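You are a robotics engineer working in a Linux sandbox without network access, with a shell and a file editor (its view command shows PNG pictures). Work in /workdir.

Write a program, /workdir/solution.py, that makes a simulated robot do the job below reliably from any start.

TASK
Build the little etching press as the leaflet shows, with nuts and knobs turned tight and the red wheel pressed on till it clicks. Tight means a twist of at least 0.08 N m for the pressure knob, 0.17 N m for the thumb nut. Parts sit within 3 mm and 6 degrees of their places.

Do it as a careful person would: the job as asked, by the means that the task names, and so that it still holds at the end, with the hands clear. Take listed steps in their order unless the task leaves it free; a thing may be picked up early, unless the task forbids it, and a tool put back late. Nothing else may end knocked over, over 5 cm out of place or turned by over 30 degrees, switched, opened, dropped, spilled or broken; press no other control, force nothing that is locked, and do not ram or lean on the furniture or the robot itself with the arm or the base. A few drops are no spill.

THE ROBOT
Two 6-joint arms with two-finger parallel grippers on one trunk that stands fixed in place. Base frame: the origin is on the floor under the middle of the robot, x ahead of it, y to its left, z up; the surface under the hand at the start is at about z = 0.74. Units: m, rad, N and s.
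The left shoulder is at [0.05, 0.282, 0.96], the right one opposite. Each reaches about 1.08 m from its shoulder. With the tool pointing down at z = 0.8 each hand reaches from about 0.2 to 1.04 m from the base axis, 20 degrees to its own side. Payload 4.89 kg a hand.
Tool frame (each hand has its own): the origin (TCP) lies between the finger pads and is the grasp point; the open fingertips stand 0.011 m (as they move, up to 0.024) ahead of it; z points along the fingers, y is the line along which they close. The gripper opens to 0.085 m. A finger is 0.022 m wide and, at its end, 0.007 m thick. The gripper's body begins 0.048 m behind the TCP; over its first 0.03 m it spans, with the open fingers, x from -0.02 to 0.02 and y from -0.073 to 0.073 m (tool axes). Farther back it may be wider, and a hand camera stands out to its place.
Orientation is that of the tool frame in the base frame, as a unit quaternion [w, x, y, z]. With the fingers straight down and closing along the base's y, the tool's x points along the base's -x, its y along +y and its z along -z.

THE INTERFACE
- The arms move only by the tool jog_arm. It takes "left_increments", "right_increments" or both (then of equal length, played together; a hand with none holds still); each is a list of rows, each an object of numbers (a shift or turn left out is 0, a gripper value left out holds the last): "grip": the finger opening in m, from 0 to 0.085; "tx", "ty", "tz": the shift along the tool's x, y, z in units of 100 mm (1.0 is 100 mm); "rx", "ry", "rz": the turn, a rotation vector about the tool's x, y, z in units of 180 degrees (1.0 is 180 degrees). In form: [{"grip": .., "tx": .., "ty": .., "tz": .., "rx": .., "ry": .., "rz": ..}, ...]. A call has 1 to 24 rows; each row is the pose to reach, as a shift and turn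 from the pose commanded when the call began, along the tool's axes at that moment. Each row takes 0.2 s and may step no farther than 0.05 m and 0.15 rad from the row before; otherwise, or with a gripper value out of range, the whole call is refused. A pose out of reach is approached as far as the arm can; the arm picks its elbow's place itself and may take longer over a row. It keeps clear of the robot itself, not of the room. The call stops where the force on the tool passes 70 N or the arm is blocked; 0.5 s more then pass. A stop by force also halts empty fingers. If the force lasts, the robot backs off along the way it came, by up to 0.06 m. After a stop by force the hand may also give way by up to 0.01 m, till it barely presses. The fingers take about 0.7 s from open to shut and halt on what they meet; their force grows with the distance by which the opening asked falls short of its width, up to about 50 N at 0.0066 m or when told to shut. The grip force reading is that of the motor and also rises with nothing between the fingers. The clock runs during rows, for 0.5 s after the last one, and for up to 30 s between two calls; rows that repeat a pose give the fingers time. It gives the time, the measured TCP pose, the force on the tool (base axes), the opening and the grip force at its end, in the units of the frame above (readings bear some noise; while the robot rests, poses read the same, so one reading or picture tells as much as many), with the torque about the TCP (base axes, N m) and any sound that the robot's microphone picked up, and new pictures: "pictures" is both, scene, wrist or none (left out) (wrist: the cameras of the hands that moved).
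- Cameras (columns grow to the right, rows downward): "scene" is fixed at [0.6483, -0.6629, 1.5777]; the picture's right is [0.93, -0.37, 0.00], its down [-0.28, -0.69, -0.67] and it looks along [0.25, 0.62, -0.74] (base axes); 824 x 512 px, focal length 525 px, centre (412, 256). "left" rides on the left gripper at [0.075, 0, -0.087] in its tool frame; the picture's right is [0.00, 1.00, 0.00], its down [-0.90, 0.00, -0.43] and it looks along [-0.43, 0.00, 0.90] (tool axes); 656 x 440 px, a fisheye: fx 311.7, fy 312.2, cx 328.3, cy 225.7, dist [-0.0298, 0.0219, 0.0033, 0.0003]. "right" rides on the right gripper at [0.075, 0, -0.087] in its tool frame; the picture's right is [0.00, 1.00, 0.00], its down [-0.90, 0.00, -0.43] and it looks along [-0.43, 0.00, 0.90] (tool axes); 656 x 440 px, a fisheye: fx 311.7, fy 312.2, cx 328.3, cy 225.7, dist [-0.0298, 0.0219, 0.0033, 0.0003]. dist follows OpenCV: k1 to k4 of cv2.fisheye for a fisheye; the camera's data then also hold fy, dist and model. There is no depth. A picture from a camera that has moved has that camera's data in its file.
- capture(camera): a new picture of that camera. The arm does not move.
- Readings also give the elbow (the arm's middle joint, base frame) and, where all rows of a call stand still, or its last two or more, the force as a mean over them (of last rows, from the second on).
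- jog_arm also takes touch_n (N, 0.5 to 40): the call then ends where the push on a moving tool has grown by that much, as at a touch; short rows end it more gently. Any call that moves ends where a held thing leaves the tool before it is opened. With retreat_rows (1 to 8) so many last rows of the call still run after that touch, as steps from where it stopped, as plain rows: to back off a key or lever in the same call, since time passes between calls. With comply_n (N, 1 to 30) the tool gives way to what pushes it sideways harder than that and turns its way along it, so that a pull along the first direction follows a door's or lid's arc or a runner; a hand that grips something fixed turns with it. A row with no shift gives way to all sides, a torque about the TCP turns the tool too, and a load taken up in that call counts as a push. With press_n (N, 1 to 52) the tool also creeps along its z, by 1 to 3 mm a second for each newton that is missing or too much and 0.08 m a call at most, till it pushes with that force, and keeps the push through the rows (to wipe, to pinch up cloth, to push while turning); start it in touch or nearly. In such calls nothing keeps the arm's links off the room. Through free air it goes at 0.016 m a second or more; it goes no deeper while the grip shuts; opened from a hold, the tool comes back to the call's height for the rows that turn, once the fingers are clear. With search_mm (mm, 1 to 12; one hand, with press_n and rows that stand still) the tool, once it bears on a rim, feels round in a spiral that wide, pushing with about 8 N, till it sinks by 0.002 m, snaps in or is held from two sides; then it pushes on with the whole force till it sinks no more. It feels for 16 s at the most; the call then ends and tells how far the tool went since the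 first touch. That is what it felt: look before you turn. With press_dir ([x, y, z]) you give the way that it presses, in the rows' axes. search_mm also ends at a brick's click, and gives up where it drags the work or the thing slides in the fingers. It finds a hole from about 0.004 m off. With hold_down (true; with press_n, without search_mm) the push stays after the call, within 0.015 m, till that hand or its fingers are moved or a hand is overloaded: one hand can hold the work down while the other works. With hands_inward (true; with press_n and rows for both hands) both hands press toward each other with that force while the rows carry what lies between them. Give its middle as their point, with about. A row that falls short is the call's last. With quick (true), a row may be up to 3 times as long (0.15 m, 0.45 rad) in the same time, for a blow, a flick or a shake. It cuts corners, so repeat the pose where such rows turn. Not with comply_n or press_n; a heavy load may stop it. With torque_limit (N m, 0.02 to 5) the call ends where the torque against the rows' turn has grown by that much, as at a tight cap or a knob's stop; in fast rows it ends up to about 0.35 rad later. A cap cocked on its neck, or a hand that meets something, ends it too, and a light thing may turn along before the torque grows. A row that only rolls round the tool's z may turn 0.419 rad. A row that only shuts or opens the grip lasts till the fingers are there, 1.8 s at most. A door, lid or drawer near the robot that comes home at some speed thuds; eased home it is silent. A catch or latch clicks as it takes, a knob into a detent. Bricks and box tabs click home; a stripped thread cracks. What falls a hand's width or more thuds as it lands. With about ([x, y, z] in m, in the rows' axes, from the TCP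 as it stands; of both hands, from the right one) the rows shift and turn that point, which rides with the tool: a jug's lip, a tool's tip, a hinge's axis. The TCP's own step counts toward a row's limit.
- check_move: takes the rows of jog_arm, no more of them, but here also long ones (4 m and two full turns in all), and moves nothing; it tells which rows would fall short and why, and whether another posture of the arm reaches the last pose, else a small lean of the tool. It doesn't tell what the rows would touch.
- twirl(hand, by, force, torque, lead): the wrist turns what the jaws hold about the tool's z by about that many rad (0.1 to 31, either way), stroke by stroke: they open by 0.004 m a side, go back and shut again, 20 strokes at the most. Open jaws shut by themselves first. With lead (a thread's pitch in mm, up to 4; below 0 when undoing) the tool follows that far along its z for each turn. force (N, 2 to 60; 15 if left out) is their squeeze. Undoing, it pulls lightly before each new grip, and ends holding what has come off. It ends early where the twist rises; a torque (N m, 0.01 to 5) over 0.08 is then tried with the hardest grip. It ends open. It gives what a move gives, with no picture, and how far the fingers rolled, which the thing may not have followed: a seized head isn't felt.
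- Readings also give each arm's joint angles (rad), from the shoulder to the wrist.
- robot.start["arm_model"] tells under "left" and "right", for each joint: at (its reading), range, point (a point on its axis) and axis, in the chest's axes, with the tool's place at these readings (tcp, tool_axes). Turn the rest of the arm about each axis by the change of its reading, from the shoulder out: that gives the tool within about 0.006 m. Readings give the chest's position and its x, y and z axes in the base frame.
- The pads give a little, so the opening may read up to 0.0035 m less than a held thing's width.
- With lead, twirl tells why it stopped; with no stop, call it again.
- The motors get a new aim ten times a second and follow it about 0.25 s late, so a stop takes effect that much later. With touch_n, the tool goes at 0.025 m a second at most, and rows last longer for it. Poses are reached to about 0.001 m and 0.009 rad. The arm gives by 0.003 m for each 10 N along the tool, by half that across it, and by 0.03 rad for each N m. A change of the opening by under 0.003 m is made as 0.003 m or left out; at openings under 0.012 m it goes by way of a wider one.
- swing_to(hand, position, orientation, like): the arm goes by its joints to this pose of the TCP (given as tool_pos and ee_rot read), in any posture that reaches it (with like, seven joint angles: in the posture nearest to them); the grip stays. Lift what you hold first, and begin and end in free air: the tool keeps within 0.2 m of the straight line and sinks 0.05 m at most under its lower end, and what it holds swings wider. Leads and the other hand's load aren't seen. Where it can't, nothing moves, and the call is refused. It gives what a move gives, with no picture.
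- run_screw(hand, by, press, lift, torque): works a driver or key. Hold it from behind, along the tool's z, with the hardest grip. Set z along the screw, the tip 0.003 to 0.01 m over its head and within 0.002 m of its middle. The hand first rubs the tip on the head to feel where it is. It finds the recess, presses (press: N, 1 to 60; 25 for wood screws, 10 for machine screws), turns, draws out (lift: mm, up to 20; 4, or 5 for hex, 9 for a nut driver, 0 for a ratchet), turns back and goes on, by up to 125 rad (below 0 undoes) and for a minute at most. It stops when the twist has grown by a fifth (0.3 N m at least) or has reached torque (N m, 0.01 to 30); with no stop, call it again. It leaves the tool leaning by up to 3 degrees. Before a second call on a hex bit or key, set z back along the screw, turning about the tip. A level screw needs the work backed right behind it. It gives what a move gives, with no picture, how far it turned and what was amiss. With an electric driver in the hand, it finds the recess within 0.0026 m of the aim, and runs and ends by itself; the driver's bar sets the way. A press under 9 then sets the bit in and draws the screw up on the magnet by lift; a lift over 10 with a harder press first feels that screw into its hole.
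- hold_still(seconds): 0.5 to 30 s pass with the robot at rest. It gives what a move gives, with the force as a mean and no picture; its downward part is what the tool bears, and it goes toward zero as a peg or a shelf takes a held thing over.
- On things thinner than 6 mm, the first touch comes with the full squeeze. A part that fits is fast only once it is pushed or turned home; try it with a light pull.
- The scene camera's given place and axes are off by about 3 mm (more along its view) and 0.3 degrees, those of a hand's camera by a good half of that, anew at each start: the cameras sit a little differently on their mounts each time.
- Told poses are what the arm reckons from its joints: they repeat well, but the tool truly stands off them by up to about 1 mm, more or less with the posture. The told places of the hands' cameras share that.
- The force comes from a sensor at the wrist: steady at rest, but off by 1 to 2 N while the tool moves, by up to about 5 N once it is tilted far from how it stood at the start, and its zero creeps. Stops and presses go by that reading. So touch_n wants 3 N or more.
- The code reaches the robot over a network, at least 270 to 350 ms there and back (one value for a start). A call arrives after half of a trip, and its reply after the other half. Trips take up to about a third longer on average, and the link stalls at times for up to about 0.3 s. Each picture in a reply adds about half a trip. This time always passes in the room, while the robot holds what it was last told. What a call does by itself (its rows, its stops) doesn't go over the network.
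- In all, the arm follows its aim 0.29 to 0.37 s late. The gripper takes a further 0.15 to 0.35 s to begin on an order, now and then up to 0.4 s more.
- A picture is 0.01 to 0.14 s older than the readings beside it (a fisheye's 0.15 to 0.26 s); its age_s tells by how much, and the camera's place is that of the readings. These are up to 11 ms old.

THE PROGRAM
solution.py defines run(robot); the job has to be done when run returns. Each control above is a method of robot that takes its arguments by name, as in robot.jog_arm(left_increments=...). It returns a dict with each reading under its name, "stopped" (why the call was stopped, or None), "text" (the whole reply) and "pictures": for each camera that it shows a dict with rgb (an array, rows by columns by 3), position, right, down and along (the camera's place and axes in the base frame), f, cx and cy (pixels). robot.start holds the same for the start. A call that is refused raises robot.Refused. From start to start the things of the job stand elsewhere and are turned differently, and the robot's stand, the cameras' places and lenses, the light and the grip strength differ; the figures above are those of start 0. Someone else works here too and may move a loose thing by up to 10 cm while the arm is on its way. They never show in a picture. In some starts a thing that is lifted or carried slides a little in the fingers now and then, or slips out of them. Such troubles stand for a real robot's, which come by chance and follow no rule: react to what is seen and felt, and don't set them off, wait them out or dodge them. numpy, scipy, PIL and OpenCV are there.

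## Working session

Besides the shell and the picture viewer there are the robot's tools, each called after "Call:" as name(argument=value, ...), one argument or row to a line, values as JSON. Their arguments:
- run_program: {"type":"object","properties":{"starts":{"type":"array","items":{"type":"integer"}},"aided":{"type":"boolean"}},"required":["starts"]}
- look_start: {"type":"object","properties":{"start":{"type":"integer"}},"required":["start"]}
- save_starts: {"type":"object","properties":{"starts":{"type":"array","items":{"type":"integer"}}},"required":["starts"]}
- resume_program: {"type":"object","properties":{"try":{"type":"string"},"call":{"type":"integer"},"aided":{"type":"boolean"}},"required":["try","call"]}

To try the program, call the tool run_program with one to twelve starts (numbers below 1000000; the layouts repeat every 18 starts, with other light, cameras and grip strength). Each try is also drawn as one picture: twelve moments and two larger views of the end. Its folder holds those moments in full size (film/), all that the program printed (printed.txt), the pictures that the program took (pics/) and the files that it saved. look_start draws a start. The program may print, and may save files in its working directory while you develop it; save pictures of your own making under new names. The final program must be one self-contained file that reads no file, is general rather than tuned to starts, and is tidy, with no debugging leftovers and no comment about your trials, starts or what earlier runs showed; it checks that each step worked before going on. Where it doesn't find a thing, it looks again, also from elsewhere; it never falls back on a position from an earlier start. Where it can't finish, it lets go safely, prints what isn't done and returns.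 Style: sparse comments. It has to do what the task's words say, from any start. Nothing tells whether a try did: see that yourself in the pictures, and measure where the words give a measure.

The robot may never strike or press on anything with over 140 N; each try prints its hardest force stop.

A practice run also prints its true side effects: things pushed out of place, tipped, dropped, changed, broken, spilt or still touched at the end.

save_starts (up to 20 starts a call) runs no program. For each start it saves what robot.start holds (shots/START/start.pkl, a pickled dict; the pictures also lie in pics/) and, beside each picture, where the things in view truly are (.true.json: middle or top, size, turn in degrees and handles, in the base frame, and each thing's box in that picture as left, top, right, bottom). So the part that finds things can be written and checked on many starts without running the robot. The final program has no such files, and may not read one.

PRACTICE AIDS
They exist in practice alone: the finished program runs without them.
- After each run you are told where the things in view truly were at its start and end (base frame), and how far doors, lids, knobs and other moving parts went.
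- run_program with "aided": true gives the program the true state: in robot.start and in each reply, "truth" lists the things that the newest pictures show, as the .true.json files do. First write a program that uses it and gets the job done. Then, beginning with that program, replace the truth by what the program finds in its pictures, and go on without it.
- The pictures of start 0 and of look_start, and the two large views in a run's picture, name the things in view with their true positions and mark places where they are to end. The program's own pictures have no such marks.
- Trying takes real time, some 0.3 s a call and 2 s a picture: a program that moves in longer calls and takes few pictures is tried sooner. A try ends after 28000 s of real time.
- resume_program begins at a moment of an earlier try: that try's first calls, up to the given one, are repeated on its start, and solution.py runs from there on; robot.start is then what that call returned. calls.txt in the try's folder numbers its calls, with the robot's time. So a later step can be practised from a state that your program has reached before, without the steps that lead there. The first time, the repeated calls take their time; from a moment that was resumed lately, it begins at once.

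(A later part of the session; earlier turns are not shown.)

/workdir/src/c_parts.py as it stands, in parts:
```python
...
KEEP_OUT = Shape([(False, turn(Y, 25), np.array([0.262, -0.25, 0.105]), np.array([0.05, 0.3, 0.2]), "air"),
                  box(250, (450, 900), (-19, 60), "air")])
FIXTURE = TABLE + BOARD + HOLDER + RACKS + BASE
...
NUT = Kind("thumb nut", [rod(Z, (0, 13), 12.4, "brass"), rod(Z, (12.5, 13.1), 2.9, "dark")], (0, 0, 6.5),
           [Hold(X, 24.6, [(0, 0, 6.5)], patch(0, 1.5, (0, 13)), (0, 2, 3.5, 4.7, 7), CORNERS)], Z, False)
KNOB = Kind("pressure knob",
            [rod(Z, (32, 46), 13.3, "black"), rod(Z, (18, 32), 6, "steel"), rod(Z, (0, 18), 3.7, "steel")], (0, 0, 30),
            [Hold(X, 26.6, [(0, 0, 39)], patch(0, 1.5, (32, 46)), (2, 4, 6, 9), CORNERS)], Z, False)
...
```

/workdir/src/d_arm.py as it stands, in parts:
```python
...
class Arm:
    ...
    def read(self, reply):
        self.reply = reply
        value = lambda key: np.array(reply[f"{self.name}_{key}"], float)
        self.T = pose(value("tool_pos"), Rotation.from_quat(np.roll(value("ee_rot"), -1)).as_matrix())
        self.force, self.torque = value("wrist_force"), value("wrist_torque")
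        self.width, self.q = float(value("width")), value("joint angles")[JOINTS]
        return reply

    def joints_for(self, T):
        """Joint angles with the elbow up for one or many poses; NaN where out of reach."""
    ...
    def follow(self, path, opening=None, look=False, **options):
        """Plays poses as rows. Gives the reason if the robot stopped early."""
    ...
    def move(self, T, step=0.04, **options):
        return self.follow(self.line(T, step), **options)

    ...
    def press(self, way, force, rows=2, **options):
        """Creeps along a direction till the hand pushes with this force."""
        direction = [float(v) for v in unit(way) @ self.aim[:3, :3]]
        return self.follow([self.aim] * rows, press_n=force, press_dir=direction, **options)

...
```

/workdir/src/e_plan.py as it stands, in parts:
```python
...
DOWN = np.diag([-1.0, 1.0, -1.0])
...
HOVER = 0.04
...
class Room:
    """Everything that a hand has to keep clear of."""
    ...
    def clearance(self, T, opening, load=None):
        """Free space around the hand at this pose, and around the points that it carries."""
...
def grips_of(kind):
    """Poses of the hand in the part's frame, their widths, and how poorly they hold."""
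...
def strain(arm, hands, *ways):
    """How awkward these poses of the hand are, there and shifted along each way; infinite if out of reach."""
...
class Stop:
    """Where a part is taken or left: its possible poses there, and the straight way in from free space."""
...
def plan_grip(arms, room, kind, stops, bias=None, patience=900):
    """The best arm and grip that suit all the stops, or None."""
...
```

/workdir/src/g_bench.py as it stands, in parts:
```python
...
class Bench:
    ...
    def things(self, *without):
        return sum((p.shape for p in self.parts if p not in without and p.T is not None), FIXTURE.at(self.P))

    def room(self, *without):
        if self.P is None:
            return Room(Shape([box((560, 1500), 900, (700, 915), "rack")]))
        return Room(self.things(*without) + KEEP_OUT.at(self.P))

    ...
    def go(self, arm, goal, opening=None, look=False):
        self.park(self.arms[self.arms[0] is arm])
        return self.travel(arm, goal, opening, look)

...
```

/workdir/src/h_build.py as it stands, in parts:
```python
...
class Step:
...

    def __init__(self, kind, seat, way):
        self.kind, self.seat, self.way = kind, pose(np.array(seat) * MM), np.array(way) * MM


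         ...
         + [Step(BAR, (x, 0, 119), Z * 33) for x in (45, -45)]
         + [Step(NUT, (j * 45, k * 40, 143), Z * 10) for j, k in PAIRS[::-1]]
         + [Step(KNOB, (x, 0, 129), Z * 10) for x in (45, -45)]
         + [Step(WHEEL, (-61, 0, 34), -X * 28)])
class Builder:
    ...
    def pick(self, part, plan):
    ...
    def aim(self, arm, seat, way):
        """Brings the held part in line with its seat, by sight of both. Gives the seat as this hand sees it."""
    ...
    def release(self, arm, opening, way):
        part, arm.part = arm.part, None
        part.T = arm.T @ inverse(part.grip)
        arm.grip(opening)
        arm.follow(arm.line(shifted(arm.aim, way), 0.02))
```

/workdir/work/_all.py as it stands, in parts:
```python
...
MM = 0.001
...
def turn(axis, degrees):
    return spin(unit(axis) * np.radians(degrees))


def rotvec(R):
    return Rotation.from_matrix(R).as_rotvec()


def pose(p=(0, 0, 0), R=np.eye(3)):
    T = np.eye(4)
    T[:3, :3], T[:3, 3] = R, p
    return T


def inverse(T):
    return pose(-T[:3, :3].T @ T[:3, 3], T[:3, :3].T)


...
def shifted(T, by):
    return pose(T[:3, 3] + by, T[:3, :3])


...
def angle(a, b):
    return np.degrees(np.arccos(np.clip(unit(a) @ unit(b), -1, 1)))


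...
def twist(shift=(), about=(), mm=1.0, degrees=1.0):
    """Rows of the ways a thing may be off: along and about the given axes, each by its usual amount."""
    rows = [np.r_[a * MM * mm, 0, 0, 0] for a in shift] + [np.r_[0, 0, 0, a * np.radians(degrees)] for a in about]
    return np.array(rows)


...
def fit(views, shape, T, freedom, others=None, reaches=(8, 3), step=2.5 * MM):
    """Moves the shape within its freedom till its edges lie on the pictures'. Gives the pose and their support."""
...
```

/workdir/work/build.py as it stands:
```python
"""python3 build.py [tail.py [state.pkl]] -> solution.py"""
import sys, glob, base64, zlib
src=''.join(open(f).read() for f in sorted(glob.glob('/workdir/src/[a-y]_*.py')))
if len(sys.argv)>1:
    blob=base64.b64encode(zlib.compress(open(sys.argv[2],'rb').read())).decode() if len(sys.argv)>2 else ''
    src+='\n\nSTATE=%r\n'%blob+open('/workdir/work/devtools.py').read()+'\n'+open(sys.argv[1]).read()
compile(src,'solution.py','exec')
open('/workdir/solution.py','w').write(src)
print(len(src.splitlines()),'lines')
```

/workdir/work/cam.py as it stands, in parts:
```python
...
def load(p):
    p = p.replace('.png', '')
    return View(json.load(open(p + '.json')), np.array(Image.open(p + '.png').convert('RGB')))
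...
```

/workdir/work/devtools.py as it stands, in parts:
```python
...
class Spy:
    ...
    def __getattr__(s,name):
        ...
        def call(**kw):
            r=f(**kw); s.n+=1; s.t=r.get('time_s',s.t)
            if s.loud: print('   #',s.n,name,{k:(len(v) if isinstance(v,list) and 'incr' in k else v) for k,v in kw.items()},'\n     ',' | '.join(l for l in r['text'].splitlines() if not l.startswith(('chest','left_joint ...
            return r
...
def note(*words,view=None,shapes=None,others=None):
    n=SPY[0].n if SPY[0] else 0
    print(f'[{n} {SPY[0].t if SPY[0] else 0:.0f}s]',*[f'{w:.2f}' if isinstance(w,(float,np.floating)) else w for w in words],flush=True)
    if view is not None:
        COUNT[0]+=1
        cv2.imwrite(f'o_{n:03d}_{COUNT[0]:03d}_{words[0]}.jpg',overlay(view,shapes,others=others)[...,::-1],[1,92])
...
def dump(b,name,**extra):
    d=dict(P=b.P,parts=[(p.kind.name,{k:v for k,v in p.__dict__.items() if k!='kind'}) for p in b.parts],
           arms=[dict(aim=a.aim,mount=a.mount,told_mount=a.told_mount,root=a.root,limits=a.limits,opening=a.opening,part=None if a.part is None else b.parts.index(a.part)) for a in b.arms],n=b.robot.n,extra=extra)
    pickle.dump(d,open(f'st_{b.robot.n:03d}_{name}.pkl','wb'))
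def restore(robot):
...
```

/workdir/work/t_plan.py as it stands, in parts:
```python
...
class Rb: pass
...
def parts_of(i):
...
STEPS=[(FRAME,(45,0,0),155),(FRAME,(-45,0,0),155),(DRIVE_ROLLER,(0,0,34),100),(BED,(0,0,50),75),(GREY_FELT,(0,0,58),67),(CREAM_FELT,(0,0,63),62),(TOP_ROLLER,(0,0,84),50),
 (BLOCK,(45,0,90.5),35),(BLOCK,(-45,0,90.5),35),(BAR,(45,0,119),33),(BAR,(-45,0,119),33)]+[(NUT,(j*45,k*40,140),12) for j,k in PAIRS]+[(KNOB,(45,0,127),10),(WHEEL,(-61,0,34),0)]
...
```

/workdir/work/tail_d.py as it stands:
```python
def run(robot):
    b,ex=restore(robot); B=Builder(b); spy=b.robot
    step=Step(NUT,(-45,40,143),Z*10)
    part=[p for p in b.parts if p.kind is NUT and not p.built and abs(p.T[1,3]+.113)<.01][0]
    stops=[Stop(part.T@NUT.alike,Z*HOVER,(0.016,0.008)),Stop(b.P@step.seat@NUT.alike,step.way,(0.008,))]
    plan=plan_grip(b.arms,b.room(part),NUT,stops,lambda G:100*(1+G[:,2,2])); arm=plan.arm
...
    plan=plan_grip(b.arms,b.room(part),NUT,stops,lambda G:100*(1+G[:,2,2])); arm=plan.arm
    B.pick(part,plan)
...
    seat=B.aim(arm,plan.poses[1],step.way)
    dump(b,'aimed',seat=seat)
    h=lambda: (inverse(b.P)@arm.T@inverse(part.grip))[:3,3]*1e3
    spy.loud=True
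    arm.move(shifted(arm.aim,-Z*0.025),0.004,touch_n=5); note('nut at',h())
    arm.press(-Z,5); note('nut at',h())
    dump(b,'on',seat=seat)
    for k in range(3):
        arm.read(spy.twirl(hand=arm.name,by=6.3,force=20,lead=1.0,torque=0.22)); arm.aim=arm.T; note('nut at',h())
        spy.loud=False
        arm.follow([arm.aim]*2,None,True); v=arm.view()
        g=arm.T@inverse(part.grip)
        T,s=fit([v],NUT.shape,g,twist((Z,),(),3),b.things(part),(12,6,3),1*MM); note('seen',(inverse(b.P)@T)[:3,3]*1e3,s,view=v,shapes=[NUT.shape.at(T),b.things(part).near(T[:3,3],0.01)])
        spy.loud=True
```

Call:
resume_program(
  try="009_start0",
  call=161,
)

```text
start 0: the program ran to its end; ended at 681 s after 17 calls; force stops 0; side effects: none; picture: runs/010_start0/film.png
truly, at the start (base frame, m): drive roller middle [0.906, -0.111, 0.765], turned -90.0 degrees; top roller middle [0.915, -0.181, 0.765], turned -90.0 degrees; press bed middle [0.867, 0.33, 0.761], turned -90.0 degrees; grey press felt middle [0.778, 0.33, 0.759], turned -90.0 degrees; cream press felt middle [0.693, 0.33, 0.759], turned -90.0 degrees; side frame middle [0.95, 0.395, 0.809], turned -90.0 degrees; bearing block middle [0.745, -0.048, 0.76], turned 136.0 degrees; bridge bar middle [0.818, -0.132, 0.755], turned 93.0 degrees; side frame middle [0.95, 0.26, 0.809], turned -90.0 degrees; bearing block middle [0.707, 0.101, 0.76], turned 94.0 degrees; bridge bar middle [0.782, -0.307, 0.755], turned 95.0 degrees; thumb nut middle [0.631, 0.046, 0.749], turned -87.0 degrees; thumb nut middle [0.67, -0.113, 0.755], turned 125.0 degrees; thumb nut middle [0.749, -0.224, 0.755], turned -90.0 degrees; thumb nut middle [0.843, -0.231, 0.755], turned -8.0 degrees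; pressure knob middle [0.69, -0.23, 0.774], turned -90.0 degrees
truly, at the end (base frame, m): drive roller middle [0.836, 0.06, 0.795], turned -90.0 degrees; top roller middle [0.844, 0.06, 0.845], turned -90.0 degrees; press bed middle [0.845, 0.062, 0.815], turned 90.0 degrees; grey press felt middle [0.844, 0.062, 0.821], turned 90.0 degrees; cream press felt middle [0.846, 0.062, 0.826], turned -90.0 degrees; side frame middle [0.89, 0.061, 0.821], turned -90.0 degrees; bearing block middle [0.89, 0.061, 0.862], turned 90.0 degrees; bridge bar middle [0.889, 0.06, 0.886], turned 90.0 degrees; side frame middle [0.799, 0.061, 0.821], turned -90.0 degrees; bearing block middle [0.799, 0.061, 0.862], turned 90.0 degrees; bridge bar middle [0.8, 0.061, 0.886], turned -90.0 degrees; thumb nut middle [0.631, 0.046, 0.748], turned -86.0 degrees; thumb nut middle [0.705, -0.162, 0.755], turned 123.0 degrees; thumb nut middle [0.749, -0.224, 0.755], turned -90.0 degrees; thumb nut middle [0.843, -0.231, 0.755], turned -8.0 degrees; pressure knob middle [0.69, -0.23, 0.774], turned -90.0 degrees
1, 0.13, 0.992, 0.003] | left_wrist_force: [-1.0, 0.0, 5.9] | left_mean force: [-0.51, -0.04, 4.25] | left_wrist_torque: [0.05, 0.03, 0.01] | left_width: 0.0 | left_finger_force: 40.1 | left joints allow a turn about the tool's z of: [2.967, -2.967]
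[172 531s] nut at [-46.13  40.09 146.5 ]
   # 173 twirl {'hand': 'left', 'by': 6.3, 'force': 20, 'lead': 1.0, 'torque': 0.22} 
      time_s: 577.1 | left_tool_pos: [0.7999, 0.1001, 0.9291] | left_ee_rot: [-0.004, 0.14, 0.99, 0.003] | left_wrist_force: [0.2, -0.3, -0.3] | left_mean force: [0.09, -0.34, -0.39] | left_wrist_torque: [0.05, 0.05, -0.01] | left_width: 0.0127 | left_finger_force: 0.0 | right_tool_pos: [0.4205, -0.5603, 1.0192] | right_ee_rot: [-0.002, -0.004, 1.0, -0.001] | right_wrist_force: [0.3, 0.3, -0.6] | right_mean force: [0.33, 0.45, -0.56] | right_wrist_torque: [-0.04, 0.04, -0.01] | right_width: 0.0252 | right_finger_force: 0.1 | fingers rolled: 6.301 | strokes: 6
[173 577s] nut at [-44.57  40.1  143.3 ]
[174 578s] seen [-44.58  40.1  145.83] 0.09
   # 175 twirl {'hand': 'left', 'by': 6.3, 'force': 20, 'lead': 1.0, 'torque': 0.22} 
      time_s: 624.3 | left_tool_pos: [0.8002, 0.0998, 0.9291] | left_ee_rot: [-0.005, 0.148, 0.989, 0.009] | left_wrist_force: [0.0, -0.6, -0.6] | left_mean force: [-0.03, -0.66, -0.63] | left_wrist_torque: [0.09, 0.01, -0.01] | left_width: 0.0127 | left_finger_force: 0.0 | right_tool_pos: [0.4205, -0.5603, 1.0192] | right_ee_rot: [-0.002, -0.004, 1.0, -0.001] | right_wrist_force: [0.5, 0.2, -0.6] | right_mean force: [0.46, 0.34, -0.4] | right_wrist_torque: [-0.04, 0.07, -0.02] | right_width: 0.0252 | right_finger_force: 0.0 | fingers rolled: 6.301 | strokes: 6
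[175 624s] nut at [-44.28  40.09 143.3 ]
[176 626s] seen [-44.28  40.1  146.01] 0.10
   # 177 twirl {'hand': 'left', 'by': 6.3, 'force': 20, 'lead': 1.0, 'torque': 0.22} 
      time_s: 679.4 | left_tool_pos: [0.7998, 0.1, 0.9293] | left_ee_rot: [-0.005, 0.169, 0.986, 0.008] | left_wrist_force: [-0.1, 0.3, 0.0] | left_mean force: [-0.16, 0.33, -0.09] | left_wrist_torque: [-0.05, 0.0, 0.0] | left_width: 0.0127 | left_finger_force: 0.1 | right_tool_pos: [0.4205, -0.5603, 1.0192] | right_ee_rot: [-0.002, -0.004, 1.0, -0.001] | right_wrist_force: [0.4, 0.3, -0.4] | right_mean force: [0.46, 0.23, -0.56] | right_wrist_torque: [-0.05, 0.05, -0.01] | right_width: 0.0252 | right_finger_force: 0.1 | fingers rolled: 6.301 | strokes: 8
[177 679s] nut at [-44.68  40.23 143.5 ]
[178 681s] seen [-44.69  40.23 147.12] 0.12
```

```bash
cd /workdir; grep -v '^  ' runs/010_start0/printed.txt | head -8
cd work; python3 - <<'E'
s=open('tail_d.py').read()
s=s.replace("    B.pick(part,plan)\n","""    b.go(arm,shifted(plan.poses[0]@plan.grip,Z*HOVER),plan.openings[0])
    part.T=pose([.705,-.162,.749]); stops[0]=Stop(part.T@NUT.alike,Z*HOVER,(0.016,0.008))
    plan=plan_grip(b.arms,b.room(part),NUT,stops,lambda G:100*(1+G[:,2,2])); arm=plan.arm
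    B.pick(part,plan)
    if arm.width<0.02: return
""")
open('tail_d.py','w').write(s)
s=open('devtools.py').read()
s=s.replace("if not l.startswith(('chest','left_joint','right_joint','left_elbow','right_elbow'))and not (l.startswith('left_') and 'right_increments' in kw) and not (l.startswith('right_') and 'left_increments' in kw)","if not l.startswith(('chest','left_joint','right_joint','left_elbow','right_elbow','left joints','right joints','left_ee','right_ee','time_s')) and not l.startswith('left_' if 'right_increments' in kw or kw.get('hand')=='right' else 'right_')")
open('devtools.py','w').write(s)
E
python3 build.py tail_d.py ../runs/009_start0/st_161_step11.pkl
```

```text
[165 514s] hover thumb nut 0.01 [0.41 0.03 0.  ]
[166 517s] down None [-0.51  0.17 -0.87] 0.07
[167 519s] closed 0.00 24.60 [ 0.2 -0.6  0.1]
[169 526s] held 0.00 [0. 0. 0.] [0. 0. 0.]
[169 526s] press 0.46 [-0.94 -0.05  0.25] [ 0.1  -0.01  0.09]
[171 530s] nut at [-46.08  40.09 146.6 ]
[172 531s] nut at [-46.13  40.09 146.5 ]
[173 577s] nut at [-44.57  40.1  143.3 ]
1057 lines
```

Call:
resume_program(
  try="009_start0",
  call=161,
)

```text
start 0: the program ran to its end; ended at 629 s after 18 calls; force stops 0; side effects: none; picture: runs/011_start0/film.png
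truly, at the start (base frame, m): drive roller middle [0.906, -0.111, 0.765], turned -90.0 degrees; top roller middle [0.915, -0.181, 0.765], turned -90.0 degrees; press bed middle [0.867, 0.33, 0.761], turned -90.0 degrees; grey press felt middle [0.778, 0.33, 0.759], turned -90.0 degrees; cream press felt middle [0.693, 0.33, 0.759], turned -90.0 degrees; side frame middle [0.95, 0.395, 0.809], turned -90.0 degrees; bearing block middle [0.745, -0.048, 0.76], turned 136.0 degrees; bridge bar middle [0.818, -0.132, 0.755], turned 93.0 degrees; side frame middle [0.95, 0.26, 0.809], turned -90.0 degrees; bearing block middle [0.707, 0.101, 0.76], turned 94.0 degrees; bridge bar middle [0.782, -0.307, 0.755], turned 95.0 degrees; thumb nut middle [0.631, 0.046, 0.749], turned -87.0 degrees; thumb nut middle [0.67, -0.113, 0.755], turned 125.0 degrees; thumb nut middle [0.749, -0.224, 0.755], turned -90.0 degrees; thumb nut middle [0.843, -0.231, 0.755], turned -8.0 degrees; pressure knob middle [0.69, -0.23, 0.774], turned -90.0 degrees
truly, at the end (base frame, m): drive roller middle [0.835, 0.06, 0.795], turned -90.0 degrees; top roller middle [0.844, 0.06, 0.845], turned -90.0 degrees; press bed middle [0.845, 0.062, 0.815], turned 90.0 degrees; grey press felt middle [0.843, 0.062, 0.821], turned 90.0 degrees; cream press felt middle [0.845, 0.062, 0.826], turned -90.0 degrees; side frame middle [0.889, 0.061, 0.821], turned -90.0 degrees; bearing block middle [0.889, 0.061, 0.862], turned 90.0 degrees; bridge bar middle [0.889, 0.06, 0.886], turned 90.0 degrees; side frame middle [0.799, 0.061, 0.821], turned -90.0 degrees; bearing block middle [0.799, 0.061, 0.862], turned 90.0 degrees; bridge bar middle [0.8, 0.061, 0.886], turned -90.0 degrees; thumb nut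 middle [0.631, 0.046, 0.748], turned -86.0 degrees; thumb nut middle [0.8, 0.1, 0.902], turned 140.0 degrees; thumb nut middle [0.749, -0.224, 0.755], turned -90.0 degrees; thumb nut middle [0.843, -0.231, 0.755], turned -8.0 degrees; pressure knob middle [0.69, -0.23, 0.774], turned -90.0 degrees
[166 516s] hover thumb nut 0.40 [-0.86 -0.2   0.  ]
[167 519s] down None [-0.04  0.   -0.22] 0.26
[168 520s] closed 23.10 24.60 [ 0.8 -0.7  1. ]
[170 528s] held 0.56 [ 0.22 -0.09 -0.33] [0.3  1.18 0.01]
[170 528s] press 0.45 [-0.9   0.31  1.15] [ 0.14 -0.06  0.04]
   # 172 jog_arm {'left_increments': 7, 'touch_n': 5} 
      left_tool_pos: [0.7991, 0.1003, 0.9237] | left_wrist_force: [0.6, -0.4, 0.3] | left_wrist_torque: [-0.02, -0.1, 0.0] | left_width: 0.0231 | left_finger_force: 50.0 | stopped in row 7 (left hand): the force on the tool changed by as much as was asked; the commanded pose now lies on the row's line, as far along as the tool got
[172 532s] nut at [-44.98  40.05 136.83]
   # 173 jog_arm {'left_increments': 2, 'press_n': 5, 'press_dir': [0.021810156998695707, -0.0029050865023489744, 0.9997579094571374]} 
      left_tool_pos: [0.799, 0.1003, 0.9237] | left_wrist_force: [2.5, -1.2, 5.3] | left_mean force: [2.51, -1.19, 3.58] | left_wrist_torque: [0.01, -0.01, 0.03] | left_width: 0.0231 | left_finger_force: 49.7
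[173 534s] nut at [-45.09  40.   136.83]
   # 174 twirl {'hand': 'left', 'by': 6.3, 'force': 20, 'lead': 1.0, 'torque': 0.22} 
      left_tool_pos: [0.7992, 0.1001, 0.922] | left_wrist_force: [-0.4, -0.3, -0.7] | left_mean force: [-0.18, -0.22, -0.45] | left_wrist_torque: [0.05, -0.04, 0.01] | left_width: 0.0348 | left_finger_force: 0.0 | fingers rolled: 6.301 | strokes: 4
[174 564s] nut at [-44.74  40.04 135.14]
[175 565s] seen [-44.75  40.04 135.57] 0.59
   # 176 twirl {'hand': 'left', 'by': 6.3, 'force': 20, 'lead': 1.0, 'torque': 0.22} 
      left_tool_pos: [0.7991, 0.1, 0.9206] | left_wrist_force: [1.1, -0.1, -0.2] | left_mean force: [0.84, -0.01, -0.32] | left_wrist_torque: [0.02, 0.15, 0.0] | left_width: 0.0348 | left_finger_force: 0.1 | fingers rolled: 6.301 | strokes: 4
[176 595s] nut at [-44.72  40.02 133.74]
[177 596s] seen [-44.73  40.02 134.57] 0.59
   # 178 twirl {'hand': 'left', 'by': 6.3, 'force': 20, 'lead': 1.0, 'torque': 0.22} 
      left_tool_pos: [0.799, 0.0999, 0.9195] | left_wrist_force: [0.7, -0.1, -0.1] | left_mean force: [0.52, -0.13, -0.21] | left_wrist_torque: [0.02, 0.11, 0.0] | left_width: 0.0348 | left_finger_force: 0.0 | fingers rolled: 6.301 | strokes: 4
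[178 628s] nut at [-44.67  40.21 132.65]
[179 629s] seen [-44.67  40.21 133.98] 0.52
```

```bash
cd /workdir/work; ls ../runs/011_start0/*.pkl; cat > tail_e.py <<'E'
def run(robot):
    b,ex=restore(robot); B=Builder(b); spy=b.robot; spy.n=179
    arm=b.arms[0]; arm.aim=arm.T; part=arm.part
    c=arm.T[:3,3].copy(); c[2]+=0.001; c[:2]=(ex['seat'][:2,3]+c[:2])/2
    at=lambda deg,z: pose([c[0],c[1],z],turn(Z,deg)@DOWN)
    z=c[2]; last=lambda: [l for l in arm.reply['text'].splitlines() if ':' not in l or l.startswith(('stopped','sound','heard'))]
    arm.move(at(0,z)); a=0; total=0
    for k in range(12):
        path=[at(a,z)]+[at(d,z) for d in np.linspace(a,90,9)[1:]]
        arm.follow(path,0.033); arm.grip(0.0225); t0=arm.torque[2]; g=arm.reply['left_finger_force']; w=arm.width
        st=arm.follow([at(d,z-(90-d)/360*0.001) for d in np.linspace(90,-90,10)[1:]],torque_limit=0.1)
        a=np.degrees(rotvec(arm.T[:3,:3]@DOWN.T))[2]; total+=90-a; z-=(90-a)/360*0.001
        note('stroke',total,'w',w*1e3,g,'z',arm.T[2,3]*1e3,'F',arm.force,'T',t0,arm.torque,last())
        if st: break
    dump(b,'snug',c=c,z=z,a=a)
    arm.follow([at(a,z)]+[at(d,z) for d in np.linspace(a,90,9)[1:]],0.033); a=90
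    for grip in (0.0225,0.020,0.0):
        arm.grip(grip); note('grip',arm.width*1e3,arm.reply['left_finger_force'],arm.torque)
        for d in (2,2,3,3,5,5,10,10,20):
            a-=d; arm.move(at(a,z)); note(a,np.degrees(rotvec(arm.T[:3,:3]@DOWN.T))[2],arm.force,arm.torque,last())
    arm.grip(0.04); arm.move(shifted(arm.aim,Z*0.04))
    print(arm.reply.keys())
E
python3 build.py tail_e.py ../runs/011_start0/st_173_on.pkl
```

```text
../runs/011_start0/st_171_aimed.pkl
../runs/011_start0/st_173_on.pkl
1054 lines
```

Call:
resume_program(
  try="011_start0",
  call=179,
)

```text
start 0: the program ran to its end; ended at 694 s after 40 calls; force stops 0; side effects: none; picture: runs/012_start0/film.png
truly, at the start (base frame, m): drive roller middle [0.906, -0.111, 0.765], turned -90.0 degrees; top roller middle [0.915, -0.181, 0.765], turned -90.0 degrees; press bed middle [0.867, 0.33, 0.761], turned -90.0 degrees; grey press felt middle [0.778, 0.33, 0.759], turned -90.0 degrees; cream press felt middle [0.693, 0.33, 0.759], turned -90.0 degrees; side frame middle [0.95, 0.395, 0.809], turned -90.0 degrees; bearing block middle [0.745, -0.048, 0.76], turned 136.0 degrees; bridge bar middle [0.818, -0.132, 0.755], turned 93.0 degrees; side frame middle [0.95, 0.26, 0.809], turned -90.0 degrees; bearing block middle [0.707, 0.101, 0.76], turned 94.0 degrees; bridge bar middle [0.782, -0.307, 0.755], turned 95.0 degrees; thumb nut middle [0.631, 0.046, 0.749], turned -87.0 degrees; thumb nut middle [0.67, -0.113, 0.755], turned 125.0 degrees; thumb nut middle [0.749, -0.224, 0.755], turned -90.0 degrees; thumb nut middle [0.843, -0.231, 0.755], turned -8.0 degrees; pressure knob middle [0.69, -0.23, 0.774], turned -90.0 degrees
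truly, at the end (base frame, m): drive roller middle [0.835, 0.061, 0.795], turned -90.0 degrees; top roller middle [0.844, 0.06, 0.845], turned -90.0 degrees; press bed middle [0.845, 0.062, 0.815], turned 90.0 degrees; grey press felt middle [0.843, 0.063, 0.821], turned 90.0 degrees; cream press felt middle [0.845, 0.062, 0.826], turned -90.0 degrees; side frame middle [0.889, 0.061, 0.821], turned -90.0 degrees; bearing block middle [0.889, 0.061, 0.862], turned 90.0 degrees; bridge bar middle [0.889, 0.06, 0.886], turned 90.0 degrees; side frame middle [0.799, 0.061, 0.821], turned -90.0 degrees; bearing block middle [0.799, 0.061, 0.862], turned 90.0 degrees; bridge bar middle [0.8, 0.061, 0.886], turned -90.0 degrees; thumb nut middle [0.631, 0.046, 0.748], turned -86.0 degrees; thumb nut middle [0.8, 0.1, 0.9], turned -22.0 degrees; thumb nut middle [0.749, -0.224, 0.755], turned -90.0 degrees; thumb nut middle [0.843, -0.231, 0.755], turned -8.0 degrees; pressure knob middle [0.69, -0.23, 0.774], turned -90.0 degrees
[183 639s] stroke 180.32 w 24.70 17.50 z 920.00 F [ 3.2 -1.7 -0.5] T -0.01 [ 0.08 -0.06  0.03] []
[186 647s] stroke 360.49 w 24.70 17.60 z 919.60 F [ 0.2  0.7 -0.3] T -0.01 [-0.09  0.04  0.  ] ['stopped in row 9 (left hand): the held thing left the tool; the commanded pose is now the measured one']
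[188 651s] grip 23.90 4.40 [-0.03 -0.01  0.02]
[189 652s] 88 88.22 [ 3.4 -1.2 -1.1] [ 0.01 -0.03  0.03] []
[190 654s] 86 86.03 [ 3.3 -1.1 -0.9] [-0.01 -0.08  0.03] []
[191 655s] 83 83.11 [ 4.4 -1.2 -1. ] [-0.08 -0.06  0.02] []
[192 656s] 80 80.02 [ 4.5 -1.5 -0.8] [ 0.02 -0.01  0.02] []
[193 657s] 75 75.21 [ 5.  -0.4 -2.4] [-0.04 -0.02  0.02] []
[194 659s] 70 70.05 [ 3.9 -1.5 -2.4] [ 0.04 -0.03  0.01] []
[195 660s] 60 59.90 [ 4.2 -1.6 -2.5] [-0.05 -0.04  0.03] []
[196 662s] 50 49.69 [ 3.2 -3.2 -2.7] [-0.01 -0.03  0.02] []
[197 663s] 30 29.91 [ 3.4 -3.3 -2.3] [-0.06 -0.02  0.03] []
[198 665s] grip 23.10 17.40 [-0.15  0.05  0.02]
[199 666s] 28 28.02 [-0.1 -3.2  0.3] [ 0.07 -0.06  0.02] []
[200 668s] 26 25.88 [ 0.1 -2.9 -0.6] [ 0.04 -0.02  0.01] []
[201 669s] 23 23.07 [-0.4 -3.   0. ] [ 0.07 -0.05  0.03] []
[202 670s] 20 20.04 [-0.1 -2.8 -0.7] [0.04 0.   0.03] []
[203 671s] 15 14.70 [-0.1 -2.9  0. ] [ 0.03 -0.07  0.01] []
[204 672s] 10 9.98 [ 0.1 -2.5 -0.2] [-0.04 -0.07  0.02] []
[205 674s] 0 0.11 [-2.5 -1.2 -0.6] [-0.06  0.08  0.02] []
[206 676s] -10 -9.76 [-2.7 -1.8 -0.4] [0.03 0.12 0.02] []
[207 677s] -30 -30.02 [-2.8 -2.2 -0.3] [0.09 0.04 0.01] []
[208 678s] grip 23.10 47.20 [0.11 0.25 0.01]
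[209 680s] -32 -32.16 [-2.6 -1.9 -0.3] [-0.13  0.25  0.03] []
[210 681s] -34 -33.94 [-2.9  0.6 -3.1] [-0.16  0.22  0.02] []
[211 682s] -37 -36.98 [-3.   0.1 -3. ] [0.11 0.17 0.03] []
[212 684s] -40 -40.13 [-2.9  0.5 -2.8] [0.07 0.16 0.02] []
[213 685s] -45 -45.03 [-3.   0.5 -3.3] [0.07 0.18 0.01] []
[214 686s] -50 -49.80 [-3.   0.1 -3.6] [0.13 0.15 0.03] []
[215 687s] -60 -60.00 [-2.2  2.4 -2.3] [0.13 0.15 0.01] []
[216 689s] -70 -69.96 [-2.   2.4 -5.2] [0.08 0.15 0.01] []
[217 690s] -90 -89.84 [-3.   2.7 -5.7] [ 0.02 -0.09  0.04] []
dict_keys(['stopped', 'text', 'time_s', 'left_tool_pos', 'left_ee_rot', 'left_wrist_force', 'left_wrist_torque', 'left_width', 'left_finger_force', 'left_joint angles', 'left_elbow', 'right_tool_pos', 'right_ee_rot', 'right_wrist_force', 'right_wrist_torque', 'right_width', 'right_finger_force', 'right_joint angles', 'right_elbow', "left joints allow a turn about the tool's z of", 'chest position', 'chest axes', 'pictures'])
```

```bash
cd /workdir/work; python3 - <<'E'
s=open('tail_e.py').read()
s=s.replace('spy.n=179','spy.n=219').replace("c=arm.T[:3,3].copy(); c[2]+=0.001; c[:2]=(ex['seat'][:2,3]+c[:2])/2","c=ex['c']; c[2]=ex['z']-0.0005").replace('arm.move(at(0,z)); a=0','arm.move(at(0,z+0.02)); arm.move(at(0,z)); a=0').replace('arm.grip(0.0225); t0','arm.grip(0.019); t0').replace('(0.0225,0.020,0.0)','(0.019,0.0)').replace('(2,2,3,3,5,5,10,10,20)','(2,2,3,3,5,5,10,10,20,20)')
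open('tail_e.py','w').write(s)
E
python3 build.py tail_e.py ../runs/012_start0/st_186_snug.pkl
```

```text
1054 lines
```

Call:
resume_program(
  try="012_start0",
  call=219,
)

```text
start 0: the program ran to its end; ended at 764 s after 36 calls; force stops 0; side effects: none; picture: runs/013_start0/film.png
truly, at the start (base frame, m): drive roller middle [0.906, -0.111, 0.765], turned -90.0 degrees; top roller middle [0.915, -0.181, 0.765], turned -90.0 degrees; press bed middle [0.867, 0.33, 0.761], turned -90.0 degrees; grey press felt middle [0.778, 0.33, 0.759], turned -90.0 degrees; cream press felt middle [0.693, 0.33, 0.759], turned -90.0 degrees; side frame middle [0.95, 0.395, 0.809], turned -90.0 degrees; bearing block middle [0.745, -0.048, 0.76], turned 136.0 degrees; bridge bar middle [0.818, -0.132, 0.755], turned 93.0 degrees; side frame middle [0.95, 0.26, 0.809], turned -90.0 degrees; bearing block middle [0.707, 0.101, 0.76], turned 94.0 degrees; bridge bar middle [0.782, -0.307, 0.755], turned 95.0 degrees; thumb nut middle [0.631, 0.046, 0.749], turned -87.0 degrees; thumb nut middle [0.67, -0.113, 0.755], turned 125.0 degrees; thumb nut middle [0.749, -0.224, 0.755], turned -90.0 degrees; thumb nut middle [0.843, -0.231, 0.755], turned -8.0 degrees; pressure knob middle [0.69, -0.23, 0.774], turned -90.0 degrees
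truly, at the end (base frame, m): drive roller middle [0.835, 0.061, 0.795], turned -90.0 degrees; top roller middle [0.844, 0.06, 0.845], turned -90.0 degrees; press bed middle [0.845, 0.062, 0.815], turned 90.0 degrees; grey press felt middle [0.843, 0.063, 0.821], turned 90.0 degrees; cream press felt middle [0.845, 0.062, 0.826], turned -90.0 degrees; side frame middle [0.889, 0.061, 0.821], turned -90.0 degrees; bearing block middle [0.889, 0.061, 0.862], turned 90.0 degrees; bridge bar middle [0.889, 0.06, 0.886], turned 90.0 degrees; side frame middle [0.799, 0.061, 0.821], turned -90.0 degrees; bearing block middle [0.799, 0.061, 0.862], turned 90.0 degrees; bridge bar middle [0.799, 0.061, 0.886], turned -90.0 degrees; thumb nut middle [0.631, 0.046, 0.748], turned -86.0 degrees; thumb nut middle [0.799, 0.1, 0.899], turned 125.0 degrees; thumb nut middle [0.749, -0.224, 0.755], turned -90.0 degrees; thumb nut middle [0.843, -0.231, 0.755], turned -8.0 degrees; pressure knob middle [0.69, -0.23, 0.774], turned -90.0 degrees
[224 707s] stroke 180.16 w 23.10 23.70 z 918.70 F [ 1.9 -1.   0.3] T 0.01 [0.04 0.02 0.02] []
[227 715s] stroke 360.32 w 22.90 23.80 z 917.70 F [ 4.7 -1.4 -0.5] T -0.01 [-0.03  0.09  0.02] []
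[230 723s] stroke 537.81 w 23.10 23.90 z 917.40 F [ 1.   0.6 -0.4] T 0.01 [-0.02 -0.02 -0.14] ['stopped in row 9 (left hand): the torque grew by the amount asked; the commanded pose is now the measured one']
[232 728s] grip 23.10 24.00 [-0.05 -0.1   0.01]
[233 729s] 88 88.54 [ 3.8 -1.9  0.1] [0.02 0.02 0.17] []
[234 730s] 86 86.27 [ 3.4 -1.8 -0.2] [ 0.   -0.01  0.17] []
[235 732s] 83 83.35 [ 3.4 -1.4 -0.3] [-0.01  0.05  0.23] []
[236 733s] 80 80.59 [ 3.4 -1.6 -0.7] [0.06 0.06 0.24] []
[237 734s] 75 75.37 [ 4.1  0.8 -0.5] [-0.13 -0.12  0.34] []
[238 736s] 70 70.37 [3.2 0.6 0. ] [-0.07 -0.11  0.34] []
[239 737s] 60 60.10 [ 3.7 -1.2  0. ] [-0.1  -0.07  0.27] []
[240 738s] 50 49.80 [ 4.1 -1.4  0. ] [ 0.02 -0.03  0.17] []
[241 741s] 30 29.55 [-0.6 -3.4 -2.9] [ 0.07  0.07 -0.01] []
[242 743s] 10 9.98 [ 0.2 -0.5 -3.3] [0.   0.03 0.25] []
[243 744s] grip 24.70 48.70 [0.32 0.02 0.17]
[244 746s] 8 8.26 [ 3.3  0.1 -6. ] [-0.08  0.03  0.35] []
[245 747s] 6 6.19 [-0.1  2.9 -6.6] [-0.03  0.04  0.33] []
[246 748s] 3 2.86 [-0.2 -0.1 -9.6] [0.04 0.05 0.31] []
[247 750s] 0 0.11 [-0.2  1.6 -9.8] [-0.01  0.04  0.25] []
[248 751s] -5 -5.16 [ 0.   2.9 -9.6] [0.01 0.06 0.13] []
[249 752s] -10 -10.21 [ 0.   3.  -9.7] [0.01 0.05 0.02] []
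[250 754s] -20 -19.58 [ -0.1   2.5 -10.3] [0.11 0.   0.26] []
[251 755s] -30 -29.43 [  3.4   2.2 -10.6] [-0.08  0.09  0.54] []
[252 757s] -50 -49.80 [  3.1   2.5 -10.2] [-0.08  0.03  0.41] []
[253 758s] -70 -70.46 [  4.2   1.7 -11.8] [ 0.04  0.   -0.05] []
dict_keys(['stopped', 'text', 'time_s', 'left_tool_pos', 'left_ee_rot', 'left_wrist_force', 'left_wrist_torque', 'left_width', 'left_finger_force', 'left_joint angles', 'left_elbow', 'right_tool_pos', 'right_ee_rot', 'right_wrist_force', 'right_wrist_torque', 'right_width', 'right_finger_force', 'right_joint angles', 'right_elbow', "left joints allow a turn about the tool's z of", 'chest position', 'chest axes', 'pictures'])
```

```bash
cd /workdir
cat > src/i_screw.py <<'E'


# ---------------------------------------------------------------- turning nuts and knobs

class Stroke:
    """A grip on a nut or knob, and the angles between which the hand can turn with it."""

    def __init__(self, arm, grip, width, first, last):
        self.arm, self.grip, self.width, self.first, self.last = arm, grip, width, first, last

    def hand(self, seat, degrees):
        return seat @ pose(R=turn(Z, degrees)) @ self.grip

    def path(self, seat, start, end, step, lead=0.0):
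        return [self.hand(shifted(seat, Z * lead * (a - start) / 360), a)
                for a in np.linspace(start, end, int(abs(end - start) / step) + 2)[1:]]


def plan_stroke(arms, room, kind, seat):
    """The arm and grip with the best sweep about a seat, or None."""
    grips, widths, costs = grips_of(kind)
    angles = np.arange(-360, 361, 10)
    spins = np.array([seat @ pose(R=turn(Z, a)) for a in angles])

    def longest(ok):
        runs = [list(run) for good, run in itertools.groupby(range(len(ok)), lambda k: ok[k]) if good]
        run = max(runs, key=len, default=[0])
        extra = max(0, len(run) - 19) // 2
        return run[extra:extra + 19]

    def worth(option):
        return option[0] + 40 / len(longest(option[3]))

    options = []
    for arm, g in itertools.product(arms, np.nonzero(grips[:, 2, 2] < -0.75)[0]):
        ease = strain(arm, spins @ grips[g], Z * 0.02)
        roll = np.abs(arm.joints_for(spins @ grips[g])[:, 5])
        off_axis = np.linalg.norm(grips[g][:2, 3]) / 0.01
        options.append([costs[g] + off_axis + 0.3 * ease.min(), arm, g, np.isfinite(ease) & (roll < 2.7), False])
    for _ in range(60):
        best = min(options, key=worth)
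        _, arm, g, ok, checked = best
        run = longest(ok)
        if len(run) < 5:
            break
        if checked:
            return Stroke(arm, grips[g], widths[g], angles[run[-1]], angles[run[0]])
        for k in np.nonzero(ok[:36])[0]:
            if min(room.clearance(spins[k] @ grips[g], widths[g] + more) for more in (0, 0.009)) < 1.3 * MM:
                ok[k::36] = False
        best[4] = True
    return None
E
cd work; cat > t_stroke.py <<'E'
from t_plan import *
for i in (0,1,3):
    rb=Rb(); rb.start=pickle.load(open(f'/workdir/shots/{i}/start.pkl','rb')); arms=[Arm(rb,n) for n in ('left','right')]
    P,_=parts_of(i); P[2,3]=.761
    shape=(FIXTURE+KEEP_OUT).at(P)
    for st in _all.STEPS[:17]:
        seat=P@st.seat
        if st.kind in (NUT,KNOB):
            seat[2,3]=.761+(.131 if st.kind is NUT else .112)
            t=time.time(); s=plan_stroke(arms,Room(shape),st.kind,seat)
            print(i,st.kind.name,st.seat[:2,3]*1e3,s and (s.arm.name,s.first-s.last,round(angle(s.grip[:3,2],-Z)),s.grip[:3,3]*1e3),round(time.time()-t,1))
        shape=shape+st.kind.shape.at(seat)
E
python3 t_stroke.py
```

```text
Traceback (most recent call last):
  File "/workdir/work/t_stroke.py", line 6, in <module>
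    for st in _all.STEPS[:17]:
              ^^^^
NameError: name '_all' is not defined. Did you mean: 'all'?
```

```bash
cd /workdir/work; sed -i 's/^from t_plan import \*/from t_plan import *\nimport _all/' t_stroke.py; python3 t_stroke.py | sed 's/np.int64//'
```

```text
0 thumb nut [45. 40.] ('left', (160), 8, array([ 0.  ,  2.87, 26.92])) 4.1
0 thumb nut [ 45. -40.] ('left', (130), 22, array([ 0.  ,  2.16, 27.87])) 9.4
0 thumb nut [-45.  40.] ('left', (180), 0, array([ 0.  ,  0.  , 27.12])) 4.6
0 thumb nut [-45. -40.] ('left', (180), 0, array([ 0.  ,  0.  , 27.12])) 6.9
0 pressure knob [45.  0.] ('left', (150), 22, array([ 0.  ,  0.05, 55.15])) 1.0
0 pressure knob [-45.   0.] ('left', (180), 0, array([ 0.,  0., 57.])) 2.3
1 thumb nut [45. 40.] ('left', (120), 22, array([ 0.  ,  2.16, 27.87])) 12.9
1 thumb nut [ 45. -40.] ('right', (140), 8, array([ 0.  ,  2.87, 26.92])) 6.6
1 thumb nut [-45.  40.] ('right', (180), 0, array([ 0.  ,  0.  , 27.12])) 4.9
1 thumb nut [-45. -40.] ('right', (180), 0, array([ 0.  ,  0.  , 27.12])) 4.1
1 pressure knob [45.  0.] ('right', (150), 30, array([ 0.  ,  2.3 , 54.99])) 1.7
1 pressure knob [-45.   0.] ('right', (180), 0, array([ 0.,  0., 57.])) 2.0
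3 thumb nut [45. 40.] ('left', (180), 0, array([ 0.  ,  0.  , 25.92])) 5.1
3 thumb nut [ 45. -40.] ('left', (150), 15, array([ 0.  , -0.46, 27.97])) 8.1
3 thumb nut [-45.  40.] ('left', (180), 0, array([ 0.  ,  0.  , 27.12])) 4.7
3 thumb nut [-45. -40.] ('left', (180), 0, array([ 0.  ,  0.  , 27.12])) 5.7
3 pressure knob [45.  0.] ('left', (160), 22, array([ 0.  , -0.05, 55.15])) 2.9
3 pressure knob [-45.   0.] ('left', (180), 0, array([ 0.,  0., 57.])) 2.5
```

```bash
cd /workdir; cat >> src/i_screw.py <<'E'


def twist_on(arm, seat):
    """How hard the thread resists the hand, about its own axis."""
    return (arm.torque + np.cross(arm.T[:3, 3] - seat[:3, 3], arm.force))[2]


def screw_down(bench, part, step):
    """Turns a nut or knob that stands on its thread till it is tight."""
    kind = part.kind
    end = pose(part.T[:3, 3], bench.P[:3, :3])
    end[2, 3] = bench.P[2, 3] + step.end
    stroke = plan_stroke(bench.arms, bench.room(part), kind, end)
    arm, loose = stroke.arm, stroke.width + 0.009
    seat = pose(part.T[:3, 3], bench.P[:3, :3])
    view = bench.go(arm, shifted(stroke.hand(seat, stroke.first), Z * 0.03), loose, look=True)
    T, support = fit([view], kind.shape, seat, twist((X, Y, Z), (), 1.0), bench.things(part), (8, 4, 3), 1.2 * MM)
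    note("standing", support, (T[:3, 3] - seat[:3, 3]) / MM, view=view, shapes=[kind.shape.at(T)], others=bench.things(part))
    seat = T
    arm.move(stroke.hand(seat, stroke.first), 0.015, touch_n=8)
    at, total = stroke.first, 0
    for _ in range(40):
        back = stroke.path(seat, at, stroke.first, 20)
        arm.follow([arm.aim] + back + back[-1:] * 2, loose, quick=True)
        arm.grip(stroke.width - 0.0055)
        zero = twist_on(arm, seat)
        stopped = arm.follow(stroke.path(seat, stroke.first, stroke.last, 8, step.pitch), torque_limit=0.1)
        at = stroke.first + np.degrees(rotvec(arm.T[:3, :3] @ stroke.hand(seat, (stroke.first + stroke.last) / 2)[:3, :3].T))[2] - (stroke.first - stroke.last) / 2
        total += stroke.first - at
        seat = shifted(seat, -Z * step.pitch * (stroke.first - at) / 360)
        note("stroke", total, (seat[2, 3] - bench.P[2, 3]) / MM, arm.width / MM, arm.force, twist_on(arm, seat) - zero, stopped)
        if stopped:
            break
    part.T = seat
    return stroke, at
E
python3 - <<'E'
s=open('/workdir/src/h_build.py').read()
s=s.replace('''    def __init__(self, kind, seat, way):
        self.kind, self.seat, self.way = kind, pose(np.array(seat) * MM), np.array(way) * MM''','''    def __init__(self, kind, seat, way, end=0, pitch=0):
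        self.kind, self.seat, self.way = kind, pose(np.array(seat) * MM), np.array(way) * MM
        self.end, self.pitch = end * MM, pitch * MM''')
s=s.replace('(j * 45, k * 40, 143), Z * 10)','(j * 45, k * 40, 136.8), Z * 16, 131, 1)').replace('(x, 0, 129), Z * 10)','(x, 0, 120), Z * 18, 112.5, 1.25)')
open('/workdir/src/h_build.py','w').write(s)
E
cd work; tail -1 ../runs/013_start0/calls.txt; cat > tail_f.py <<'E'
def run(robot):
    b,ex=restore(robot); B=Builder(b); spy=b.robot; spy.n=255
    arm=b.arms[0]; arm.aim=arm.T; arm.part.T=b.P@pose([-.045,.04,.131]); arm.part.built=True; arm.part=None
    step=STEPS[16]
    part=[p for p in b.parts if p.kind is KNOB][0]
    plan=B.plan(part,step); arm=plan.arm
    B.pick(part,plan)
    seat=B.aim(arm,plan.poses[1],step.way)
    h=lambda: (inverse(b.P)@arm.T@inverse(part.grip))[:3,3]*1e3
    arm.move(shifted(arm.aim,-Z*0.025),0.004,touch_n=5); note('knob at',h())
    arm.press(-Z,5); note('knob at',h(),arm.force)
    if h()[2]>129.5:
        arm.press(-Z,8,search_mm=3); note('knob at',h(),arm.force,arm.reply['stopped'])
    dump(b,'on',seat=seat)
    B.release(arm,plan.openings[1],Z*0.03)
    stroke,a=screw_down(b,part,step); arm=stroke.arm
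    dump(b,'snug')
    last=lambda: [l for l in arm.reply['text'].splitlines() if not l.startswith(('left','right','time','chest'))]
    arm.follow([arm.aim]+stroke.path(part.T,a,stroke.first,8),0.036); a=stroke.first
    arm.grip(0); z=twist_on(arm,part.T)
    for d in (2,2,3,3,5,5,10,10,10,10,20,20,20,20):
        a-=d; arm.move(stroke.hand(part.T,a)); note(a,arm.force,twist_on(arm,part.T)-z,last())
    arm.grip(0.04); arm.move(shifted(arm.aim,Z*0.04)); part.built=True
    dump(b,'end')
E
python3 build.py tail_f.py ../runs/013_start0/st_230_snug.pkl
```

```text
255 763.5 s jog_arm
1144 lines
```

Call:
resume_program(
  try="013_start0",
  call=255,
)

```text
start 0: the program ran to its end; ended at 971 s after 66 calls; force stops 0; side effects: none; picture: runs/014_start0/film.png
truly, at the start (base frame, m): drive roller middle [0.906, -0.111, 0.765], turned -90.0 degrees; top roller middle [0.915, -0.181, 0.765], turned -90.0 degrees; press bed middle [0.867, 0.33, 0.761], turned -90.0 degrees; grey press felt middle [0.778, 0.33, 0.759], turned -90.0 degrees; cream press felt middle [0.693, 0.33, 0.759], turned -90.0 degrees; side frame middle [0.95, 0.395, 0.809], turned -90.0 degrees; bearing block middle [0.745, -0.048, 0.76], turned 136.0 degrees; bridge bar middle [0.818, -0.132, 0.755], turned 93.0 degrees; side frame middle [0.95, 0.26, 0.809], turned -90.0 degrees; bearing block middle [0.707, 0.101, 0.76], turned 94.0 degrees; bridge bar middle [0.782, -0.307, 0.755], turned 95.0 degrees; thumb nut middle [0.631, 0.046, 0.749], turned -87.0 degrees; thumb nut middle [0.67, -0.113, 0.755], turned 125.0 degrees; thumb nut middle [0.749, -0.224, 0.755], turned -90.0 degrees; thumb nut middle [0.843, -0.231, 0.755], turned -8.0 degrees; pressure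 knob middle [0.69, -0.23, 0.774], turned -90.0 degrees
truly, at the end (base frame, m): drive roller middle [0.835, 0.061, 0.795], turned -90.0 degrees; top roller middle [0.844, 0.061, 0.845], turned -90.0 degrees; press bed middle [0.845, 0.063, 0.815], turned 90.0 degrees; grey press felt middle [0.843, 0.063, 0.821], turned 90.0 degrees; cream press felt middle [0.845, 0.063, 0.826], turned -90.0 degrees; side frame middle [0.889, 0.061, 0.821], turned -90.0 degrees; bearing block middle [0.889, 0.061, 0.862], turned 90.0 degrees; bridge bar middle [0.889, 0.06, 0.886], turned 90.0 degrees; side frame middle [0.799, 0.061, 0.821], turned -90.0 degrees; bearing block middle [0.799, 0.061, 0.862], turned 90.0 degrees; bridge bar middle [0.8, 0.061, 0.886], turned -90.0 degrees; thumb nut middle [0.631, 0.046, 0.748], turned -85.0 degrees; thumb nut middle [0.8, 0.101, 0.899], turned 125.0 degrees; thumb nut middle [0.749, -0.224, 0.755], turned -90.0 degrees; thumb nut middle [0.843, -0.231, 0.755], turned -8.0 degrees; pressure knob middle [0.8, 0.061, 0.898], turned -75.0 degrees
[256 768s] hover pressure knob 0.50 [-0.89  0.28  0.  ]
[257 771s] down None [ 1.1  -0.42 -0.05] 0.11
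[258 773s] closed 26.80 26.60 [ 0.2 -0.1  0.6]
[260 780s] held 0.39 [ 1.59 -0.64 -0.94] [-0.18 -0.11 -0.  ]
[260 780s] press 0.52 [-1.24 -0.    0.31] [ 0.12 -0.04  0.06]
[262 784s] knob at [-44.79   0.34 121.23]
[263 786s] knob at [-44.89   0.34 121.23] [3.2 1.2 7.3]
[266 796s] standing 0.51 [-0.05  1.42  0.01]
[270 807s] stroke 179.98 120.73 26.50 [-1.6 -1.9  0.1] 0.03 None
[273 818s] stroke 360.21 120.10 26.50 [-1.6 -2.2  0.1] 0.03 None
[276 831s] stroke 540.61 119.48 26.50 [-1.7 -2.3 -0.1] 0.03 None
[279 842s] stroke 720.59 118.85 26.50 [-1.1 -2.  -0.3] 0.03 None
[282 854s] stroke 900.72 118.23 26.50 [-1.2 -2.4  0.3] 0.01 None
[285 865s] stroke 1080.70 117.60 26.50 [-1.7 -4.   0.2] 0.02 None
[288 878s] stroke 1260.94 116.98 26.50 [-5.8 -3.   0. ] 0.01 None
[291 890s] stroke 1441.17 116.35 26.50 [-4.5 -0.8 -0.1] 0.03 None
[294 903s] stroke 1621.15 115.73 26.50 [-4.1 -2.7  3.2] -0.00 None
[297 916s] stroke 1801.38 115.10 26.50 [-4.6 -3.   2.9] 0.00 None
[300 928s] stroke 1981.62 114.47 26.50 [-4.4 -2.8  0. ] 0.01 None
[303 940s] stroke 2147.48 113.90 26.50 [-0.2  0.4  0.7] -0.10 stopped in row 23 (left hand): the torque grew by the amount asked; the commanded pose is now the measured one
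[306 949s] 158 [0.1 0.3 0.3] 0.13 []
[307 950s] 156 [ 0.1  0.  -0.1] 0.14 []
[308 951s] 153 [ 0.   0.1 -0.5] 0.15 []
[309 952s] 150 [ 0.4 -0.8  0.3] 0.16 []
[310 954s] 145 [1.4 0.1 0.1] 0.34 []
[311 955s] 140 [ 0.3 -0.4  0.3] 0.39 []
[312 956s] 130 [ 1.4 -0.8 -0.1] 0.53 []
[313 958s] 120 [ 2.8 -2.   0. ] 0.29 []
[314 959s] 110 [ 1.1 -0.1 -0.5] 0.58 []
[315 961s] 100 [ 2.8 -1.6  0.3] 0.31 []
[316 962s] 80 [-1.1 -3.3  0.4] 0.32 []
[317 964s] 60 [-0.6 -3.4 -0.1] 0.46 []
[318 966s] 40 [-0.7 -2.7  0. ] 0.51 []
[319 967s] 20 [-1.6 -2.5 -0.5] 0.56 []
```

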